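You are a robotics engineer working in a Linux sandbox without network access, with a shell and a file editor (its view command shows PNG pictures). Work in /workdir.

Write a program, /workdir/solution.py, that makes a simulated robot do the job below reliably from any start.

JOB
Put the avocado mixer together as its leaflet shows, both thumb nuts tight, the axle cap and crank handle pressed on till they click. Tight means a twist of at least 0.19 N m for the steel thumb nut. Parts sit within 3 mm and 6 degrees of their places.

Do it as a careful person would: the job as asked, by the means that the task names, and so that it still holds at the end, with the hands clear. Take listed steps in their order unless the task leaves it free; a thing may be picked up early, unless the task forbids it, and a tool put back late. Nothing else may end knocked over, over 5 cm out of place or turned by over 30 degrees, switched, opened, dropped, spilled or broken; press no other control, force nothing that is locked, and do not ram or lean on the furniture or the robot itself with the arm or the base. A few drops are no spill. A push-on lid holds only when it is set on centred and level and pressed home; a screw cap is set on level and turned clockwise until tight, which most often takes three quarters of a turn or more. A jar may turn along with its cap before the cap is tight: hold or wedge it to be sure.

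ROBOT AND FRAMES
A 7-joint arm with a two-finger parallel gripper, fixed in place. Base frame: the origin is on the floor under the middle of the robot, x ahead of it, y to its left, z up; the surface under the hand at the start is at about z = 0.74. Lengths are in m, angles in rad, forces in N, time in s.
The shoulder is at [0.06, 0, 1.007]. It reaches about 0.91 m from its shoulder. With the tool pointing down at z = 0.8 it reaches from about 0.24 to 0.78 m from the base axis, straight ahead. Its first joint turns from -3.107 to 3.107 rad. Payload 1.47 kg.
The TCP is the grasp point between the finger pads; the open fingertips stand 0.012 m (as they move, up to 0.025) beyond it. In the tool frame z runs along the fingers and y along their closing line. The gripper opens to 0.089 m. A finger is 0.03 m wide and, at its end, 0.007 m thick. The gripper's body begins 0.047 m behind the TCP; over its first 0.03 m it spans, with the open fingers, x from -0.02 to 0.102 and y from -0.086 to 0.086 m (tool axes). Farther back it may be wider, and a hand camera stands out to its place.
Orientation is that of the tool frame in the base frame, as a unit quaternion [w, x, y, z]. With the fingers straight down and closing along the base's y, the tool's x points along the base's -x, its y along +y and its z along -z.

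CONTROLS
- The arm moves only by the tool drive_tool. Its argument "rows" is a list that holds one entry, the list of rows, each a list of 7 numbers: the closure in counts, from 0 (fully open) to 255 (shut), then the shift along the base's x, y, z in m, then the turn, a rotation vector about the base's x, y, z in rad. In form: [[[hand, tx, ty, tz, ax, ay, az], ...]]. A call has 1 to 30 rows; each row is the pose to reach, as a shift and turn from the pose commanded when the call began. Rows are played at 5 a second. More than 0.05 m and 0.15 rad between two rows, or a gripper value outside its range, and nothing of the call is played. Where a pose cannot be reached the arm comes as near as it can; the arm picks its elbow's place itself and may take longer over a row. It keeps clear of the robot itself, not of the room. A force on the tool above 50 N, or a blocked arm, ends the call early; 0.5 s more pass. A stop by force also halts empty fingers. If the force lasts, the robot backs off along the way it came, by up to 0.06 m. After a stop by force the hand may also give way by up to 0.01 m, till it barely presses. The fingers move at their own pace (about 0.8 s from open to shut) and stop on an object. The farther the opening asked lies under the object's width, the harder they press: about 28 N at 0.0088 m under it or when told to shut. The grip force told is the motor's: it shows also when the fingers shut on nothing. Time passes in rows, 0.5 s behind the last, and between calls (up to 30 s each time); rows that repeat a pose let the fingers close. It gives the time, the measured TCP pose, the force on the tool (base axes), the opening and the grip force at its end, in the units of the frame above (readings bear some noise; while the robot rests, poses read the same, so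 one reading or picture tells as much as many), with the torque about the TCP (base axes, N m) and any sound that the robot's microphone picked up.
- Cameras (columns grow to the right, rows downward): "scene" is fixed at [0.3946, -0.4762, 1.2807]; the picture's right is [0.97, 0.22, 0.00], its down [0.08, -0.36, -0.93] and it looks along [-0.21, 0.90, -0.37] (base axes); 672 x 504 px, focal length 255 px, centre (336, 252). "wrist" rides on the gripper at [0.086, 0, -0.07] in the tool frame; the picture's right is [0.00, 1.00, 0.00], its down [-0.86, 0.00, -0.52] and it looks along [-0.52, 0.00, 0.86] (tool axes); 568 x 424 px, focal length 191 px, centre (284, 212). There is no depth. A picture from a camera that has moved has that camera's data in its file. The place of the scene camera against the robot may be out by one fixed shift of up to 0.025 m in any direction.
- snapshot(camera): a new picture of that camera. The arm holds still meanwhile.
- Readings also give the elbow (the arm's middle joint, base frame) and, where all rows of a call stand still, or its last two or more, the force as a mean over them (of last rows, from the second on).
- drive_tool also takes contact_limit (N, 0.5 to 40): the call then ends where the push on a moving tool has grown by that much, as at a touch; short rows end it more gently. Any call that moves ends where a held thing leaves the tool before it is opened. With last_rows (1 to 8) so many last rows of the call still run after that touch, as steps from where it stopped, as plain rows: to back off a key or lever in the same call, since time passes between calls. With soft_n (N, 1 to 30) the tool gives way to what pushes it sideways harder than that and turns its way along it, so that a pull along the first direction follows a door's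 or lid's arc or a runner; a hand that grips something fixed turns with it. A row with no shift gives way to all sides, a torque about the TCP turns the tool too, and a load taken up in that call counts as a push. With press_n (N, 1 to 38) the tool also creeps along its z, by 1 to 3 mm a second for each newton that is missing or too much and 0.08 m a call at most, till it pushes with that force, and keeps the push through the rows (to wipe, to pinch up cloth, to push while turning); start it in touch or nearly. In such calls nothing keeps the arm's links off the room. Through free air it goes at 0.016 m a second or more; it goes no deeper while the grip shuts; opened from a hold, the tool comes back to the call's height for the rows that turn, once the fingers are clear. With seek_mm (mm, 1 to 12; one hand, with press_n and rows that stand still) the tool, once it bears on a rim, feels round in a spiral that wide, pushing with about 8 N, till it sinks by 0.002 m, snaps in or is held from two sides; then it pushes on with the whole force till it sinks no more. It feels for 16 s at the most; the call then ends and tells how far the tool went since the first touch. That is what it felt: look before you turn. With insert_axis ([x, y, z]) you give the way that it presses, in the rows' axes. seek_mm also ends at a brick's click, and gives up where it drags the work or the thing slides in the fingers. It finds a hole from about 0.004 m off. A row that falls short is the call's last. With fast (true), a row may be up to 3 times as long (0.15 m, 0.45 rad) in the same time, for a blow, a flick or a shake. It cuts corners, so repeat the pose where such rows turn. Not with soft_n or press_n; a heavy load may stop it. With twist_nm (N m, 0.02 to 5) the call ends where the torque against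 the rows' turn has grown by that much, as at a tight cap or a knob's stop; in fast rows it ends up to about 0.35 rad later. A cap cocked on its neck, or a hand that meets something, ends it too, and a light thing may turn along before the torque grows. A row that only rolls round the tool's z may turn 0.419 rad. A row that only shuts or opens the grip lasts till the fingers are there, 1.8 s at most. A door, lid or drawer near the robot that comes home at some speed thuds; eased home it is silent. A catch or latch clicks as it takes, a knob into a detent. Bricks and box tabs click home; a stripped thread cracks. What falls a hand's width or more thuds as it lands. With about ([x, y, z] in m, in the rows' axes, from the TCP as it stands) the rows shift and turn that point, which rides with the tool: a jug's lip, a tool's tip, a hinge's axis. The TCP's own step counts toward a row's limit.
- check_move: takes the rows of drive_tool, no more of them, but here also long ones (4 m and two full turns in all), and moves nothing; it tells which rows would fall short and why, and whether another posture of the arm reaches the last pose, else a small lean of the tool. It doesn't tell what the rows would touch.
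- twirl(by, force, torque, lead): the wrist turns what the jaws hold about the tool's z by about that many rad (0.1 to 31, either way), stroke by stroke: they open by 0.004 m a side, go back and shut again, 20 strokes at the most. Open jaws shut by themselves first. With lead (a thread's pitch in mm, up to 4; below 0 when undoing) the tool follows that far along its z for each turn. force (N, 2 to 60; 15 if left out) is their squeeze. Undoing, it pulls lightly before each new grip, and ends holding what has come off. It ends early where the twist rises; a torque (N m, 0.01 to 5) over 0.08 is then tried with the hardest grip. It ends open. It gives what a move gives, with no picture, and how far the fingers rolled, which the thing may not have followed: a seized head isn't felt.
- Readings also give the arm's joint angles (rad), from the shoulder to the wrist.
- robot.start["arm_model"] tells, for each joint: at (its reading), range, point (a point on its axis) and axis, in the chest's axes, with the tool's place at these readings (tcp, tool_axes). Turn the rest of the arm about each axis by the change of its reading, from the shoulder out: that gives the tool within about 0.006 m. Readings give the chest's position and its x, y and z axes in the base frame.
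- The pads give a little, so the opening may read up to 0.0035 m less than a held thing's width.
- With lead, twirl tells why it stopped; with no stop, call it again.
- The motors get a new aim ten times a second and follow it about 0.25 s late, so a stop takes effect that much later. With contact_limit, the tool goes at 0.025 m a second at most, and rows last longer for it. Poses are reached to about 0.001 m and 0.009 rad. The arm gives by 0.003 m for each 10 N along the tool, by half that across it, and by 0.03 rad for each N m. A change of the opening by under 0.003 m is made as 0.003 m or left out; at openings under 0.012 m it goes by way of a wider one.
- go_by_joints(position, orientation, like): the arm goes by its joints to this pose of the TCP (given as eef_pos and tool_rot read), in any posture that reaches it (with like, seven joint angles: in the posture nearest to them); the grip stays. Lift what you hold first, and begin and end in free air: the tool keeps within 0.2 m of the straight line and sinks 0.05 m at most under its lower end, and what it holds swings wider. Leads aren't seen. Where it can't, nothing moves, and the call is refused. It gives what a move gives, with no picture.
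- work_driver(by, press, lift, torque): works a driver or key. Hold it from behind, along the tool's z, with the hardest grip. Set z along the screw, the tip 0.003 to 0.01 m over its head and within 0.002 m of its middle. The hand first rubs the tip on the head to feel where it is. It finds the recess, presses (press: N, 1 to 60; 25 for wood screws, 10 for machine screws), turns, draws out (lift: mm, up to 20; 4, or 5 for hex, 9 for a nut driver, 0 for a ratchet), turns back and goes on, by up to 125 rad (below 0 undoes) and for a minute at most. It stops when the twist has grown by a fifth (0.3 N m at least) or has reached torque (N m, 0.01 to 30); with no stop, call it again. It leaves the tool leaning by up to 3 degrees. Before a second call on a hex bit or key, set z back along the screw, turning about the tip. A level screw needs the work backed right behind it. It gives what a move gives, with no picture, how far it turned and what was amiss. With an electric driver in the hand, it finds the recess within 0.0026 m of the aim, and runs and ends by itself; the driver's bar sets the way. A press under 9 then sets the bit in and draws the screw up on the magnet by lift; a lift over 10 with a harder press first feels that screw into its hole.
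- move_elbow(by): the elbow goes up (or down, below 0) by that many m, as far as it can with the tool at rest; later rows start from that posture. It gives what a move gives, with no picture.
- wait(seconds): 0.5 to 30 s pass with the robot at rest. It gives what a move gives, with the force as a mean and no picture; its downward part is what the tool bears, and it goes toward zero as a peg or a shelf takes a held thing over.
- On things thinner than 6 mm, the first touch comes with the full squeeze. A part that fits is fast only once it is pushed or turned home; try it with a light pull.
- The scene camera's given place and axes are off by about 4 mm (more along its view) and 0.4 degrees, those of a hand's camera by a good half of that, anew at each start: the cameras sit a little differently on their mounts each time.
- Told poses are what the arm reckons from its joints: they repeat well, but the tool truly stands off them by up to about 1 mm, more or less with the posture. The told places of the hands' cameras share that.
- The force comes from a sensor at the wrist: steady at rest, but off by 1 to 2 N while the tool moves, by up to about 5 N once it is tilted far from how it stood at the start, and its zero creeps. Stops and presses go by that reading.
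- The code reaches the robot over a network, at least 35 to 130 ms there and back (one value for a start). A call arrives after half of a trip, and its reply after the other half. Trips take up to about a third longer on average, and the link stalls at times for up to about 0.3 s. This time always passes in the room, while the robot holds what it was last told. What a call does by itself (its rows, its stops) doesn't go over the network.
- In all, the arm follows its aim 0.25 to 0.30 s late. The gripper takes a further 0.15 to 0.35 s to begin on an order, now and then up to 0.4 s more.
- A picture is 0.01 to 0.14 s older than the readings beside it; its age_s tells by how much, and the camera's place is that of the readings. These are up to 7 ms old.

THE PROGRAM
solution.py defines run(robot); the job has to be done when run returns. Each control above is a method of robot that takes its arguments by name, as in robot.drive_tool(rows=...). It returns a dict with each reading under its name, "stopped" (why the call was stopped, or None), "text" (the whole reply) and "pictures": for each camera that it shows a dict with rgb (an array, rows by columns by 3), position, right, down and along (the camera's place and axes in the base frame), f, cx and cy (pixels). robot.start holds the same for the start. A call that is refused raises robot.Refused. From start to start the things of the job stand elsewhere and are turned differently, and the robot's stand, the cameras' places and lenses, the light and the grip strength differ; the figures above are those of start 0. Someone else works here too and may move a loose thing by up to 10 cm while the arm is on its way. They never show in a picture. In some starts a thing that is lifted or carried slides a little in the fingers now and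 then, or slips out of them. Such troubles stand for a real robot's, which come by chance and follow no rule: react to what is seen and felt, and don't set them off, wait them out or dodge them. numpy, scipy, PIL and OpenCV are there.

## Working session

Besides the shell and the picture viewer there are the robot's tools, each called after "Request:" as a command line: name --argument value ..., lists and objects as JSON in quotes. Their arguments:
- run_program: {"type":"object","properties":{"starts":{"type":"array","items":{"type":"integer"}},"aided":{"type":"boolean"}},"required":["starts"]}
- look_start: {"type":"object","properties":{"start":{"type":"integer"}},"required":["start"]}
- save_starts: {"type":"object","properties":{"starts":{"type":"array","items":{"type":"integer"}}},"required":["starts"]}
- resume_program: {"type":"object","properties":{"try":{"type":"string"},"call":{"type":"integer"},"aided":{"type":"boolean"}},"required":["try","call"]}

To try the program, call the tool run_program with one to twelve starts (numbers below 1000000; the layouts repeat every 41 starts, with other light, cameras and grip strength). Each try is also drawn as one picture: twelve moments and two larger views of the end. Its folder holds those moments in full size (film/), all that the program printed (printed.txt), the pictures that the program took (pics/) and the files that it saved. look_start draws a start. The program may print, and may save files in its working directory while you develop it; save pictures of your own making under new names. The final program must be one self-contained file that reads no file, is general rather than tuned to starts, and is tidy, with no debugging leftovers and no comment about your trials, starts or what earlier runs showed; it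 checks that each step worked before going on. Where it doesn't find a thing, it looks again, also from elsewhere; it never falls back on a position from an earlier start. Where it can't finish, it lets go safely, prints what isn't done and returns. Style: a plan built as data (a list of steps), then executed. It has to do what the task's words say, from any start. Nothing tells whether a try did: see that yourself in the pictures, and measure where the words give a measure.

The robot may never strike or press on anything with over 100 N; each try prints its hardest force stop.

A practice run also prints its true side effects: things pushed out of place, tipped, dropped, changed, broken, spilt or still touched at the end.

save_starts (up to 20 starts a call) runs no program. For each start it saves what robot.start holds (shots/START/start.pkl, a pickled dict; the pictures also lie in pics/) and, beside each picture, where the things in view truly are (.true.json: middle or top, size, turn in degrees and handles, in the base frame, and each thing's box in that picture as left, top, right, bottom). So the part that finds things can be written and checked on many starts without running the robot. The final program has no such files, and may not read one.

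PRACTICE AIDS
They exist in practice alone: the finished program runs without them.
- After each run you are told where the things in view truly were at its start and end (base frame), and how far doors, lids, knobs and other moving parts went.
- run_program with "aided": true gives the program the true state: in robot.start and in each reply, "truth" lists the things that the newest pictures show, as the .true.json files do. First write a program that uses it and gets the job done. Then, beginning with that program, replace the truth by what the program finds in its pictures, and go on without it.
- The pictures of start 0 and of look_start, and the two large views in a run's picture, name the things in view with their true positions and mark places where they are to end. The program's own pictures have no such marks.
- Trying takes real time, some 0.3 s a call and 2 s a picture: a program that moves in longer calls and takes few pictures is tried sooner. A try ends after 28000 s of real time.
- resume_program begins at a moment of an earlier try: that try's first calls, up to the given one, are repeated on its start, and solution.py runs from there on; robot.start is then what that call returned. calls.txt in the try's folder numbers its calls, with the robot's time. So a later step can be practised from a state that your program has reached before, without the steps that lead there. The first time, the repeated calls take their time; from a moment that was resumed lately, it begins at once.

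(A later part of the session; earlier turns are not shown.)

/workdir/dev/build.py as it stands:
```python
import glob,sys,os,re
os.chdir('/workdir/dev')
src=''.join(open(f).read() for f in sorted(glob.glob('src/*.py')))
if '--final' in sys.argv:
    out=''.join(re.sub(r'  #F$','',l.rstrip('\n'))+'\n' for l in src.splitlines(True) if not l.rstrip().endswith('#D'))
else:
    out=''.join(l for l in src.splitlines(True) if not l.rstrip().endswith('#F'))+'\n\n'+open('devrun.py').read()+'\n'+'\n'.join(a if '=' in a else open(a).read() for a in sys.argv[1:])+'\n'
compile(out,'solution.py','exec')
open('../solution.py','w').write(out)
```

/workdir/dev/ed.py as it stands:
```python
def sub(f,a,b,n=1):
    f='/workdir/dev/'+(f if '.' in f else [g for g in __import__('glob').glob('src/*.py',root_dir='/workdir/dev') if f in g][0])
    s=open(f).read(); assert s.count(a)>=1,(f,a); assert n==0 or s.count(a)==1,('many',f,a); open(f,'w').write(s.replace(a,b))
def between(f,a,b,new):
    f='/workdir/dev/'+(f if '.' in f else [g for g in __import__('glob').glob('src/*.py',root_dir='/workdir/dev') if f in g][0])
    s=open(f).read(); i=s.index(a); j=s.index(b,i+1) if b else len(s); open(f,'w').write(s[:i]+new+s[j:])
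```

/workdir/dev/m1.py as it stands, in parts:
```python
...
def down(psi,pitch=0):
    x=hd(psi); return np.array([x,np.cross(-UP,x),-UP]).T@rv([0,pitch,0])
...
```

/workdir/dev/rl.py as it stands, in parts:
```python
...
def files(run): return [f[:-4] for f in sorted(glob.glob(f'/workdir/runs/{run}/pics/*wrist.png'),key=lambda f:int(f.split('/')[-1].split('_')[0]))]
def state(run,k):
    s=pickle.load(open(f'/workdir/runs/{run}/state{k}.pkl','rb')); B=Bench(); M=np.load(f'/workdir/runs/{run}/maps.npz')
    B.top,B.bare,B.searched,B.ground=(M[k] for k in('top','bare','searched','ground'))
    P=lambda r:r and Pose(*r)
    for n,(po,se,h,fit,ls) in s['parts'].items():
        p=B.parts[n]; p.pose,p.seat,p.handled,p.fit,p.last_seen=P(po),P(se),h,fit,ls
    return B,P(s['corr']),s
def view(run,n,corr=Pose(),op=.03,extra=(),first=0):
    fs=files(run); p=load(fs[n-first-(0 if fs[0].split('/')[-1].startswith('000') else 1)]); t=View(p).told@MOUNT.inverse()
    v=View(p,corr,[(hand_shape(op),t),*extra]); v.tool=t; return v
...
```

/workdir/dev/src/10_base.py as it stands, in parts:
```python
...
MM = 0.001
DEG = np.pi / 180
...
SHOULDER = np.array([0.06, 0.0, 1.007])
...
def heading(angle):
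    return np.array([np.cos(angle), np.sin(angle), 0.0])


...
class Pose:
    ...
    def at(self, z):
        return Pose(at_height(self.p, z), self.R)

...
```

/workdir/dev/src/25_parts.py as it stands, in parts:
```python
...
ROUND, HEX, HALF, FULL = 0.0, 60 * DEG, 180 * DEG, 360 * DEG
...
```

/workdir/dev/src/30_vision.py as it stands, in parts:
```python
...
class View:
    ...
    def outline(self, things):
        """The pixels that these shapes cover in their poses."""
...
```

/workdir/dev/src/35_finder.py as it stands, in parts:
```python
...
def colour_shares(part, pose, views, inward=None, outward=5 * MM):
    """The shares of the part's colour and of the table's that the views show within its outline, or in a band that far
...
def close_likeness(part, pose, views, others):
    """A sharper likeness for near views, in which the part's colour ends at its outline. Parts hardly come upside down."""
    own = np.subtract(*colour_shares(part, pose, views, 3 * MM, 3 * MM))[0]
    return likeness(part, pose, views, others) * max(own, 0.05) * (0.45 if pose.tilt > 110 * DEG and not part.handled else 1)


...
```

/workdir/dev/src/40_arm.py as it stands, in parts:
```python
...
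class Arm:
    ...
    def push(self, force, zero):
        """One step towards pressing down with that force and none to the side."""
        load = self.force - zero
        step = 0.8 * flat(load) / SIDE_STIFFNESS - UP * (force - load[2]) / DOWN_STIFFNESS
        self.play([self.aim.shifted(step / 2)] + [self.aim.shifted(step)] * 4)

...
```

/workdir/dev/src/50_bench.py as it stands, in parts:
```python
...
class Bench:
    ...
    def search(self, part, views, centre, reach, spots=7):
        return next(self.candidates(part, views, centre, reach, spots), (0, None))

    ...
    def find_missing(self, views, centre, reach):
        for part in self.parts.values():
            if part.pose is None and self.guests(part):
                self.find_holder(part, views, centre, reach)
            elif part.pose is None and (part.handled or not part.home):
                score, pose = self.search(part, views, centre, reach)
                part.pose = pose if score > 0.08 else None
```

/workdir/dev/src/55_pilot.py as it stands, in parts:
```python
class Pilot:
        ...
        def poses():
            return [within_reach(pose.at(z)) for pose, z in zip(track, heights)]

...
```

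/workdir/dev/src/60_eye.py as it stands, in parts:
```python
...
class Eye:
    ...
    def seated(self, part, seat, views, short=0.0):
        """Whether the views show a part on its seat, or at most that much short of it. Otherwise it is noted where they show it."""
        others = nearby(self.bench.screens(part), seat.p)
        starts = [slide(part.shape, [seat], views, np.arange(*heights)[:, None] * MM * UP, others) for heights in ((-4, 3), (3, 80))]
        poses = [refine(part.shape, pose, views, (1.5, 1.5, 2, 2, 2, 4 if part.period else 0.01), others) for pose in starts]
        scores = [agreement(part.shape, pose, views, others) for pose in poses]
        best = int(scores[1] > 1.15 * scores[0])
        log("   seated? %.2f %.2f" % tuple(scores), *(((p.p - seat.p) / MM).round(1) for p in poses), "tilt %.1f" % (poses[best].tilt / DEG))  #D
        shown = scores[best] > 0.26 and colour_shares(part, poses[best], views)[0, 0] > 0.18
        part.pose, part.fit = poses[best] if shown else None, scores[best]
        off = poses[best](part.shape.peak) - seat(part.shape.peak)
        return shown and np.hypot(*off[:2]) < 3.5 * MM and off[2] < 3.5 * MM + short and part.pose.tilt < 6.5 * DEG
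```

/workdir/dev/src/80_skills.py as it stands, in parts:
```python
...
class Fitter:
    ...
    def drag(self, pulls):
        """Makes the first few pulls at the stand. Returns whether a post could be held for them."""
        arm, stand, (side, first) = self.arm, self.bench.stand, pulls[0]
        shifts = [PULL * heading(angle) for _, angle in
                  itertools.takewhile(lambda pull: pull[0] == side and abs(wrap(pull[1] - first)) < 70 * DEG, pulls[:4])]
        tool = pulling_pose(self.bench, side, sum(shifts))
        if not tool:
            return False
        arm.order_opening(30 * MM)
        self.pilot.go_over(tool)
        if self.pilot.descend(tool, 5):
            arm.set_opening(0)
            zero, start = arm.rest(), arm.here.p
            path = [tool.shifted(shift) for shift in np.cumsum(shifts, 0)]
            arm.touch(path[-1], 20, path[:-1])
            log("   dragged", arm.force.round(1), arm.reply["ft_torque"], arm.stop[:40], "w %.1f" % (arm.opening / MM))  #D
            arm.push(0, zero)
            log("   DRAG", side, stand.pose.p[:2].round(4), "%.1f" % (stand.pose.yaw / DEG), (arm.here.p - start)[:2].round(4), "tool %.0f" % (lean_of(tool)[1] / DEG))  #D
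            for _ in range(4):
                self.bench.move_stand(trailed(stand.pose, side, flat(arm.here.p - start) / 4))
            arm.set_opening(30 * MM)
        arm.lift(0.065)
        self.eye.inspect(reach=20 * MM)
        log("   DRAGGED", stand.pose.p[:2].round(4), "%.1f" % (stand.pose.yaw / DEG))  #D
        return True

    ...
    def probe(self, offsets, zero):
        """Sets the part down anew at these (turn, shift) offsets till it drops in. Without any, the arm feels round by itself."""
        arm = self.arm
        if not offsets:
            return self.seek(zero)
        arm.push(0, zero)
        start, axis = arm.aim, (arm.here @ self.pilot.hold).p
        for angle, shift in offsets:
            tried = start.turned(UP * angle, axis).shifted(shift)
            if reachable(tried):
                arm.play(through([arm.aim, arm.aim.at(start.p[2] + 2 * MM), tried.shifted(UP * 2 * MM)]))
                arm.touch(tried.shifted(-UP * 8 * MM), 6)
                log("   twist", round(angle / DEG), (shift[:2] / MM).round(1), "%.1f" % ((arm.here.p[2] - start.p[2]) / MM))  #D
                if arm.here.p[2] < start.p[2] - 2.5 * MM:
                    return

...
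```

```bash
cd /workdir/dev; cat > e4.py <<'EOF'
from ed import *
sub('finder','''    """A sharper likeness for near views, in which the part's colour ends at its outline. Parts hardly come upside down."""
    own = np.subtract(*colour_shares(part, pose, views, 3 * MM, 3 * MM))[0]
''','''    """A sharper likeness for near views, in which a round part's colour ends at its outline. Parts hardly come upside down."""
    own = np.subtract(*colour_shares(part, pose, views, 3 * MM, 3 * MM))[0] if part.period <= HEX else 1
''')
EOF
python e4.py; awk '/== 12 top plate/,/== 13/' /workdir/runs/025_start14/log.txt | cut -c1-170
```

```text
== 12 top plate call 390 t=719 cpu=76
   search top plate 0.65 True
   located c394 p117 [0.297 0.311 0.758] r 0.39 fit 0.85 ERR [-0.2 -0.3 -0. ] tilt 0/0 dyaw 0.1
   plan top plate 7 1.0 pitch 0 34 [0. 0. 4.] roll 74 83
   there? 0.81 of 0.81, fit 0.85 [0. 0. 0.]
   picked w 34.1 [-0.2 -0.  -0.1] [ 0.1 -0.3  0.2]
     >> 399 stopped in row 6: the held thing left the tool; the commanded pose is now the measured one
  TROUBLE it slipped out of the fingers
     >> 405 out of reach, approached as far as the arm can row 1
   search top plate 0.65 True
   located c406 p120 [0.297 0.311 0.758] r 0.39 fit 0.84 ERR [-0.1 -0.  -0. ] tilt 0/0 dyaw -0.4
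   plan top plate 7 1.1 pitch 0 34 [0. 0. 4.] roll -105 -97
     >> 408 out of reach, approached as far as the arm can row 1
   there? 0.86 of 0.86, fit 0.84 [0. 0. 0.]
   picked w 34.1 [ 0.2 -0.  -0. ] [ 0.3 -0.4  0.4]
   hold 0.63 0.82 [ 0. -0.  4.] [0. 0. 0.]
   in hand c414 p122 ERR [ 1.4  0.8 -1.8] tilt 0/0 dyaw 0.5
   stand stayed? 0.71 of 0.60
   gap -0.0 [-0.5  0.5] [-0.3 -0.3  1.2] 
     >> 421 out of reach, approached as far as the arm can row 1
     >> 424 out of reach, approached as far as the arm can row 1
   stand jump 0.2 fit 0.60
   seated? 0.84 0.84 [-0.1  0.2  2.9] [-0.1  0.2  2.9] tilt 1.5
   seat c425 p124 ERR [ 0.6 -0.7 -4. ] tilt 0/0 dyaw 0.3 stand ERR [-0.4  0.3  0. ] tilt 0/0 dyaw 0.4
  TROUBLE it does not sit in its place
     >> 428 out of reach, approached as far as the arm can row 1
   stand jump 0.6 fit 0.51
   seated? 0.85 0.84 [-0.6  0.5  3.7] [-0.6  0.5  3.7] tilt 4.4
   seat c431 p126 ERR [ 0.8 -0.9 -4. ] tilt 0/0 dyaw 0.4 stand ERR [-0.2  0.1  0. ] tilt 0/0 dyaw 0.4
   located c435 p128 [0.433 0.447 0.909] r 0.58 fit 0.73 ERR [ 0.3 -0.2 -0.3] tilt 0/0 dyaw 0.3
   plan top plate 7 0.4 pitch 0 34 [0. 0. 2.] roll -97 -97
   there? 0.81 of 0.81, fit 0.73 [0.8 0.  0. ]
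   picked w 34.1 [ 0.2 -0.   0.5] [ 0.2 -0.4  0.1]
   hold 0.86 0.68 [0. 0. 0.] [0. 0. 0.]
   in hand c442 p130 ERR [-0.2  0.5 -0.1] tilt 0/0 dyaw 0.5
   stand stayed? 0.52 of 0.51
   gap 3.7 [ 0.8 -0.1] [-0.2  0.5  0.7] 
   twist 0 [1.4 0. ] 2.2
   twist 0 [0.7 1.2] 2.2
   twist 0 [-0.7  1.2] -1.8
   twist 0 [-1.4  0. ] 2.1
   twist 0 [-0.7 -1.2] 2.0
   twist 0 [ 0.7 -1.2] 2.1
   twist 0 [2.8 0. ] 1.9
   twist 0 [2.3 1.6] 1.9
   twist 0 [0.9 2.7] 1.9
   twist 0 [-0.9  2.7] -1.9
   twist 0 [-2.3  1.6] -2.0
   twist 0 [-2.8  0. ] -1.8
   twist 0 [-2.3 -1.6] -2.1
   twist 0 [-0.9 -2.7] -2.0
   twist 0 [ 0.9 -2.7] -2.0
   twist 0 [ 2.3 -1.6] -2.1
   twist 0 [0. 0.] -2.0
   gap -0.5 [ 0.2 -0.3] [-0.4 -0.1  1.1] 
   stand jump 0.7 fit 0.60
   seated? 0.84 0.84 [ 0.5 -0.4 -0.9] [ 0.5 -0.3 -0.8] tilt 0.8
   seat c488 p132 ERR [-0.4  0.2  0. ] tilt 0/0 dyaw 0.4 stand ERR [0.6 0.2 0. ] tilt 0/0 dyaw 0.4
== 13 first nut call 488 t=859 cpu=81
```

```bash
cd /workdir/dev; grep -E "calibration" /workdir/runs/025_*/log.txt | cut -c15-120; awk '/== 0 bowl/,0' /workdir/runs/025_start18/log.txt | grep -v '>>' | cut -c1-170 | head -44; cat src/55_pilot.py
```

```text
025_start0/log.txt:calibration [-2.51 -0.1   0.9 ] [-3.2  2.5  0.8] missing []
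025_start11/log.txt:calibration [0.19 0.76 3.09] [ 2.5 -3.   1.3] missing []
025_start13/log.txt:calibration [ 1.84 -0.41 -0.  ] [ 2.1  0.1 -0.7] missing []
025_start14/log.txt:calibration [-1.98 -0.24  0.86] [-1.5 -3.7  0.2] missing []
025_start15/log.txt:calibration [ 2.3  -1.57  0.87] [ 1.1  0.  -4.1] missing []
025_start17/log.txt:calibration [-1.28  1.27  4.12] [ 3.7  1.1 -1.8] missing []
025_start18/log.txt:calibration [-0.18 -0.64  0.78] [-3.   2.2 -3.2] missing []
025_start19/log.txt:calibration [0.51 1.   1.14] [ 0.7 -1.9 -4.4] missing []
025_start4/log.txt:calibration [0.86 0.15 1.26] [ 0.2  0.3 -0. ] missing []
== 0 bowl call 61 t=127 cpu=31
   search bowl 0.11 False
   not at bowl [0.361 0.64  0.778] 0
   search bowl 0.56 True
   located c73 p27 [0.344 0.695 0.778] r 0.75 fit 0.70 ERR [-1.4  0.2 -0. ] tilt 0/0
   plan bowl 7 0.2 pitch -0 4.5 [ -0.  -54.3  64.5] roll -66 62
   there? 0.72 of 0.72, fit 0.70 [0. 0. 0.]
   picked w 4.4 [-0.2 -0.  -0.6] [-0.3 -0.6 -0.1]
   hold 0.63 0.60 [ 0.7 -0.6  0.5] [0.  0.  0.1]
   in hand c80 p29 ERR [-1.2  0.   1.1] tilt 0/1
   stand stayed? 0.49 of 0.56
   gap -0.1 [0.3 0.2] [ 0.3 -0.1  1.2] 
   stand jump 0.5 fit 0.51
   seated? 0.71 0.71 [ 2.1 -2.8  3. ] [ 2.2 -2.8  3.1] tilt 3.0
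   seat c89 p31 ERR [-1.1  0.5  0. ] tilt 0/0 stand ERR [-2.1  0.5  0. ] tilt 0/0 dyaw -0.1
  TROUBLE it does not sit in its place
   stand jump 0.3 fit 0.38
   seated? 0.72 0.69 [-0.3 -0.9 -0.4] [ 4.6 -2.5  4.5] tilt 0.8
   seat c94 p33 ERR [-1.2  0.6  0. ] tilt 0/0 stand ERR [-2.2  0.6  0. ] tilt 0/0 dyaw -0.1
   stand jump 0.3 fit 0.52
   seated? 0.71 0.71 [ 1.9 -2.3  3.2] [ 1.8 -2.5  3.2] tilt 2.4
   seat c99 p35 ERR [-1.1  0.5  0. ] tilt 0/0 stand ERR [-2.1  0.5  0. ] tilt 0/0 dyaw -0.1
  TROUBLE it does not sit in its place
   stand jump 0.1 fit 0.37
   seated? 0.72 0.69 [-1.2 -1.3 -0.6] [ 4.5 -2.8  4.4] tilt 1.1
   seat c104 p37 ERR [-1.1  0.5  0. ] tilt 0/0 stand ERR [-2.1  0.5  0. ] tilt 0/0 dyaw -0.1
   stand jump 0.1 fit 0.52
   seated? 0.71 0.70 [ 1.4 -3.   3. ] [ 1.6 -3.   3.1] tilt 2.7
   seat c109 p39 ERR [-1.1  0.5  0. ] tilt 0/0 stand ERR [-2.1  0.5  0. ] tilt 0/0 dyaw -0.1
  TROUBLE it does not sit in its place
   stand jump 0.2 fit 0.37
   seated? 0.72 0.69 [-1.7 -0.8 -0.5] [ 3.5 -3.3  4.4] tilt 1.1
   seat c114 p41 ERR [-1.   0.5  0. ] tilt 0/0 stand ERR [-2.   0.5  0. ] tilt 0/0 dyaw -0.1
   stand jump 0.1 fit 0.52
   seated? 0.72 0.72 [ 2.  -3.   2.5] [ 2.  -3.1  2.6] tilt 3.1
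   seat c119 p43 ERR [-1.   0.5  0. ] tilt 0/0 stand ERR [-2.   0.5  0. ] tilt 0/0 dyaw -0.1
  TROUBLE it does not sit in its place
   stand jump 0.3 fit 0.38
   seated? 0.73 0.69 [-1.2 -1.2 -0.5] [ 4.3 -3.   4.6] tilt 1.0
   seat c124 p45 ERR [-1.1  0.5  0. ] tilt 0/0 stand ERR [-2.1  0.5  0. ] tilt 0/0 dyaw -0.1
   stand jump 0.2 fit 0.52
   seated? 0.72 0.72 [ 2.  -2.7  2.5] [ 1.8 -2.9  2.7] tilt 3.0
   seat c129 p47 ERR [-1.2  0.5  0. ] tilt 0/0 stand ERR [-2.2  0.5  0. ] tilt 0/0 dyaw -0.1
  TROUBLE it does not sit in its place


class Pilot:
    """Takes the hand, and the part in it, over all that stands on the table."""

    def __init__(self, arm, bench):
        self.arm, self.bench = arm, bench
        self.part = self.grasp = self.hold = self.source = None

    def carry(self, part, grasp=None, hold=None):
        """Notes the part in the fingers, or None, with its grasp and its pose in the tool frame."""
        self.part, self.grasp, self.hold, self.source = part, grasp, hold, part and part.pose
        self.arm.held_width = self.arm.opening if part else 0

    def loaded(self, skin):
        return np.vstack([skin, self.hold(self.part.bulk.skin)]) if self.part else skin

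    def route(self, goal):
        """The way round to a clear height over the goal, rising no higher and no sooner than the things between ask."""
        start, relief, skin = self.arm.aim, self.bench.relief(), self.loaded(hand_skin(self.arm.opening))
        track = [start, *arc(start, goal)]
        heights = np.array([pose.p[2] for pose in track])
        if self.part:
            heights[1:-1] = heights.min()
        elif np.linalg.norm(flat(goal.p - start.p)) > 0.15:
            heights = heights.clip(TABLE + 0.2)

        def poses():
            return [within_reach(pose.at(z)) for pose, z in zip(track, heights)]

        for _ in range(2):
            clear = [pose.p[2] + relief.depth(relief.wide, np.vstack([pose(skin), forearm_skin(pose)])) + 12 * MM for pose in poses()]
            heights = np.max([heights, clear, clear[:1] + clear[:-1], clear[1:] + clear[-1:]], 0).clip(None, CEILING)
            heights = np.minimum(np.maximum.accumulate(heights), np.maximum.accumulate(heights[::-1])[::-1])
        return climb(start, heights[0]) + poses()[1:]

    def go_over(self, goal, down=False):
        """Goes to a clear height over the goal, or down to it."""
        def travel():
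            way = self.route(goal)
            self.arm.move(*way, *([goal] + climb(goal, way[-1].p[2]))[-2::-1] * down)

        try:
            travel()
        except OutOfReach:
            log("   NOTE posture", np.round(self.arm.reply["joint angles"], 1))  #D
            self.arm.reset_posture()
            travel()
        self.arm.raise_elbow()

    def descend(self, goal, force):
        """Comes down on the goal until the push grows by that force. Returns whether it got there."""
        return self.arm.touch(goal, force, climb(goal, self.arm.aim.p[2])[::-1])
```

```bash
cd /workdir/dev; cat > e5.py <<'EOF'
from ed import *
sub('eye','''        off = poses[best](part.shape.peak) - seat(part.shape.peak)
        return shown and np.hypot(*off[:2]) < 3.5 * MM and off[2] < 3.5 * MM + short and part.pose.tilt < 6.5 * DEG
''','''        off, allowed = poses[best](part.shape.peak) - seat(part.shape.peak), 2.3 * MM + 0.02 * part.shape.height + short
        return shown and np.hypot(*off[:2]) < 3.5 * MM and off[2] < allowed and part.pose.tilt < 6 * DEG
''')
sub('skills','''        arm.push(0, zero)
        start, axis = arm.aim, (arm.here @ self.pilot.hold).p
''','''        level = arm.here.p[2]
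        arm.push(0, zero)
        start, axis = arm.aim.at(level), (arm.here @ self.pilot.hold).p
''')
sub('skills','''arm.aim.at(start.p[2] + 2 * MM)''','''arm.aim.at(level + 2 * MM)''')
sub('skills','''                if arm.here.p[2] < start.p[2] - 2.5 * MM:''','''                if arm.here.p[2] < level - 2.5 * MM:''')
EOF
python e5.py; grep -h -B1 -A3 "twist" /workdir/runs/02[45]_*/log.txt | grep -v '>>' | cut -c1-70 | grep -E 'gap|twist' | head -70 | paste - - | cut -c1-150
cat > h1.py <<'EOF'
from rl import *
for run in sys.argv[1:]:
    B,corr,s=state(run,0); fs=files(run); V=[view(run,n,corr,.0888) for n in range(1,10)]
    ref={n:B.parts[n].pose for n in ('paddle','short axle','crank axle','peg board','axle block')}
    # the stand as it stood in the overview
    for p in B.parts.values():
        if p.name not in ('stand',): p.pose=None
    B.stand.pose=None; sc,B.stand.pose=B.search(B.stand,V,SHOULDER+.45*heading(s['direction']),.6)
    t=time.time(); B.find_missing(V,SHOULDER+.45*heading(s['direction']),.6)
    print('RES',run,{n:(round(np.linalg.norm(B.parts[n].pose.p-r.p)/MM) if B.parts[n].pose and r else None) for n,r in ref.items()},[p.name for p in B.parts.values() if not p.pose],'%.0fs'%(time.time()-t))
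EOF
(python h1.py 025_start4 025_start0 025_start11 025_start13 025_start14 025_start18 024_start1 024_start2 024_start3 >/tmp/o1 2>&1 & python h1.py 025_start15 025_start16 025_start17 025_start19 024_start7 024_start8 024_start9 024_start10 024_start12 >/tmp/o2 2>&1; wait); cat /tmp/o1 /tmp/o2 | grep -E 'RES|holder|Error' | cut -c1-170
```

```text
   gap 50.8 [-0.3 -0.3] [-0.1 -0.3  0.2] clicks 0	   twist 0 [1.4 0. ] -3.0
   gap 0.3 [-0.3 -0.6] [-2.4  2.1 -0.5] clicks 0	   gap 4.2 [ 0.1 -0.1] [-0.8 -0.7  1.3] clicks 0
   twist 0 [1.4 0. ] 2.0	   twist 0 [0.7 1.2] 1.9
   twist 0 [-0.7  1.2] 0.4	   twist 0 [-1.4  0. ] 0.4
   twist 0 [-0.7 -1.2] 0.2	   twist 0 [ 0.7 -1.2] -0.9
   twist 0 [2.8 0. ] 0.2	   twist 0 [2.3 1.6] 0.2
   twist 0 [0.9 2.7] 0.2	   twist 0 [-0.9  2.7] 0.8
   twist 0 [-2.3  1.6] -2.2	   twist 0 [-2.8  0. ] -2.0
   twist 0 [-2.3 -1.6] -2.2	   twist 0 [-0.9 -2.7] -2.4
   twist 0 [ 0.9 -2.7] -2.3	   twist 0 [ 2.3 -1.6] -2.1
   twist 0 [0. 0.] 1.9	   gap 3.7 [-0.3 -0.9] [-0.2 -0.2  0.7] clicks 0
   gap 11.5 [-0.2 -0.3] [-1.  -0.5  0.1] clicks 0	   twist 0 [1.4 0. ] 4.4
   twist 0 [0.7 1.2] 3.4	   twist 0 [-0.7  1.2] 3.3
   twist 0 [-1.4  0. ] -2.0	   twist 0 [-0.7 -1.2] -1.9
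   twist 0 [ 0.7 -1.2] 2.8	   twist 0 [2.8 0. ] 1.6
   twist 0 [2.3 1.6] 1.8	   twist 0 [0.9 2.7] 1.6
   twist 0 [-0.9  2.7] -1.6	   twist 0 [-2.3  1.6] -1.7
   twist 0 [-2.8  0. ] -2.6	   gap 5.5 [-1.1 -2. ] [ 2.1  2.1 -0.2] clicks 0
   gap 3.3 [0.5 0.2] [0.1 0.2 1.1] clicks 0	   twist 0 [1.4 0. ] 1.9
   twist 0 [0.7 1.2] 2.1	   twist 0 [-0.7  1.2] 1.8
   twist 0 [-1.4  0. ] 2.1	   twist 0 [-0.7 -1.2] 2.1
   twist 0 [ 0.7 -1.2] 2.4	   twist 0 [2.8 0. ] 2.1
   twist 0 [2.3 1.6] 2.2	   twist 0 [0.9 2.7] 2.1
   twist 0 [-0.9  2.7] 2.0	   twist 0 [-2.3  1.6] 2.1
   twist 0 [-2.8  0. ] 2.1	   twist 0 [-2.3 -1.6] 2.1
   twist 0 [-0.9 -2.7] 1.9	   twist 0 [ 0.9 -2.7] 1.8
   twist 0 [ 2.3 -1.6] 1.9	   twist 0 [0. 0.] 1.9
   gap 3.1 [ 0.4 -0.2] [0.6 0.4 1. ] clicks 0	   gap 2.0 [0.4 0.5] [0.8 0.3 1.2] clicks 0
   twist 0 [1.4 0. ] 2.7	   twist 0 [0.7 1.2] 2.6
   twist 0 [-0.7  1.2] 2.8	   twist 0 [-1.4  0. ] 2.6
   twist 0 [-0.7 -1.2] 2.5	   twist 0 [ 0.7 -1.2] 2.5
   twist 0 [2.8 0. ] 2.6	   twist 0 [2.3 1.6] 2.8
   twist 0 [0.9 2.7] 2.5	   twist 0 [-0.9  2.7] 2.5
   twist 0 [-2.3  1.6] 2.4	   twist 0 [-2.8  0. ] 2.3
   twist 0 [-2.3 -1.6] 2.5	   twist 0 [-0.9 -2.7] 2.6
   holder peg board ('0.030', [0.258, 0.424]) ('0.007', [0.458, 0.243]) ('0.006', [0.458, 0.243])
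   holder axle block ('0.057', [0.654, 0.204]) ('0.029', [0.654, 0.204]) ('0.007', [0.649, 0.211])
RES 025_start4 {'paddle': 334, 'short axle': 0, 'crank axle': 0, 'peg board': 269, 'axle block': 0} [] 24s
   holder peg board ('0.116', [0.118, 0.526]) ('0.016', [0.118, 0.526]) ('0.009', [0.086, 0.552])
   holder axle block ('0.069', [0.453, 0.173]) ('0.030', [0.453, 0.173]) ('0.004', [0.334, 0.28])
RES 025_start0 {'paddle': 0, 'short axle': 0, 'crank axle': 0, 'peg board': 0, 'axle block': 0} [] 25s
   holder peg board ('0.114', [0.259, 0.434]) ('0.011', [0.259, 0.434]) ('0.008', [0.222, 0.472])
   holder axle block ('0.065', [0.61, 0.105]) ('0.013', [0.61, 0.105]) ('0.012', [0.602, 0.112])
RES 025_start11 {'paddle': 0, 'short axle': 0, 'crank axle': 0, 'peg board': 0, 'axle block': 0} [] 21s
   holder peg board ('0.107', [0.274, 0.478]) ('0.008', [0.241, 0.512]) ('0.003', [0.274, 0.478])
   holder axle block ('0.076', [0.638, 0.131]) ('0.039', [0.638, 0.131]) ('0.011', [0.627, 0.14])
RES 025_start13 {'paddle': 0, 'short axle': 0, 'crank axle': 0, 'peg board': 0, 'axle block': 0} [] 22s
   holder peg board ('0.136', [0.153, 0.54]) ('0.007', [0.118, 0.575]) ('0.006', [0.153, 0.54])
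   holder axle block ('0.075', [0.504, 0.215]) ('0.036', [0.504, 0.215]) ('0.014', [0.487, 0.221])
RES 025_start14 {'paddle': 0, 'short axle': 0, 'crank axle': 0, 'peg board': 0, 'axle block': 0} [] 26s
   holder peg board ('0.078', [0.167, 0.484]) ('0.003', [0.313, 0.291]) ('0.002', [0.74, -0.061])
   holder axle block ('0.066', [0.582, 0.18]) ('0.031', [0.582, 0.18]) ('0.021', [0.573, 0.187])
RES 025_start18 {'paddle': 0, 'short axle': 0, 'crank axle': 1, 'peg board': 0, 'axle block': 0} [] 33s
   holder peg board ('0.082', [0.297, 0.397]) ('0.019', [0.297, 0.397]) ('0.002', [0.5, 0.238])
   holder axle block ('0.077', [0.622, 0.063]) ('0.041', [0.622, 0.063]) ('0.005', [0.617, 0.068])
RES 024_start1 {'paddle': 0, 'short axle': 0, 'crank axle': 0, 'peg board': 0, 'axle block': 0} [] 25s
   holder peg board ('0.097', [0.192, 0.502]) ('0.010', [0.154, 0.541]) ('0.009', [0.192, 0.502])
   holder axle block ('0.068', [0.546, 0.211]) ('0.031', [0.546, 0.211]) ('0.010', [0.528, 0.22])
RES 024_start2 {'paddle': 0, 'short axle': 0, 'crank axle': 0, 'peg board': 0, 'axle block': 0} [] 21s
   holder peg board ('0.091', [0.193, 0.553]) ('0.007', [0.193, 0.553]) ('0.001', [0.152, 0.597])
   holder axle block ('0.068', [0.493, 0.203]) ('0.034', [0.493, 0.203]) ('0.006', [0.488, 0.213])
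RES 024_start3 {'paddle': 3, 'short axle': 0, 'crank axle': 0, 'peg board': 3, 'axle block': 0} [] 24s
   holder peg board ('0.099', [0.262, 0.361]) ('0.012', [0.262, 0.361]) ('0.011', [0.222, 0.4])
   holder axle block ('0.075', [0.587, 0.024]) ('0.018', [0.576, 0.036]) ('0.013', [0.587, 0.024])
RES 025_start15 {'paddle': 0, 'short axle': 0, 'crank axle': 0, 'peg board': 0, 'axle block': 0} [] 22s
FileNotFoundError: [Errno 2] No such file or directory: '/workdir/runs/025_start16/state0.pkl'
```

```bash
cd /workdir/dev; python build.py && cat sm.py
```

```text
# compact summary of a run's logs: python sm.py 022 [starts]
import sys,glob,re
import numpy as np
for d in sorted(glob.glob(f'/workdir/runs/{sys.argv[1]}_start*'),key=lambda d:int(d.split('start')[1])):
    if len(sys.argv)>2 and d.split('start')[1] not in sys.argv[2:]: continue
    L=open(d+'/log.txt').read().split('\n'); print('#####',d.split('/')[-1]); head='prep'; shown=None; n=0; gaps=0
    for i,l in enumerate(L):
        s=l.strip(); show=False
        if s.startswith('=='): head=' '.join(s.split()[1:-2]); gaps=0; n=0
        if s.startswith('gap'): gaps+=1; show=gaps>1 or (L[i+1].strip().split() or [''])[0] in('gap','twist','seek')
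        if s.startswith(('TROUBLE','seek','tighten','not at','twist','NOTE')) or (s.startswith('>>') and 'out of reach, approached as far as the arm can row 1' not in s and 'heard snap' not in s): show=True
        if s.startswith('calibration') and 'missing []' not in s: show=True
        if s.startswith('press') and not L[i+1].strip().startswith(('press','>>')): show=True
        m=re.search(r'ERR \[([^\]]*)\]',s)
        if m and np.abs([float(x) for x in m.group(1).split()]).max()>2.6: show=True
        if s.startswith('located') and float(s.split('fit ')[1][:4])<.36: show=True
        if s.startswith('stand jump') and float(s.split()[2])>2 and head!='prep': show=True
        if s.startswith('plan') and 'pitch' in s and abs(float(s.split('pitch ')[1].split()[0]))>20: show=True
        if s.startswith('seated?'):
            a,b=map(float,s.split()[1:3]); show=a<.33 or b>1.1*a or float(s.split()[-1])>3.5
        if s.startswith('hold'):
            a,b=map(float,s.split()[1:3]); show=a<.3 or b>1.06*a
        if show:
            n+=1
            if n>12: continue
            if shown!=head: print(' ['+head+']'); shown=head
            print('   ',re.sub(r'\s+',' ',s)[:125])
```

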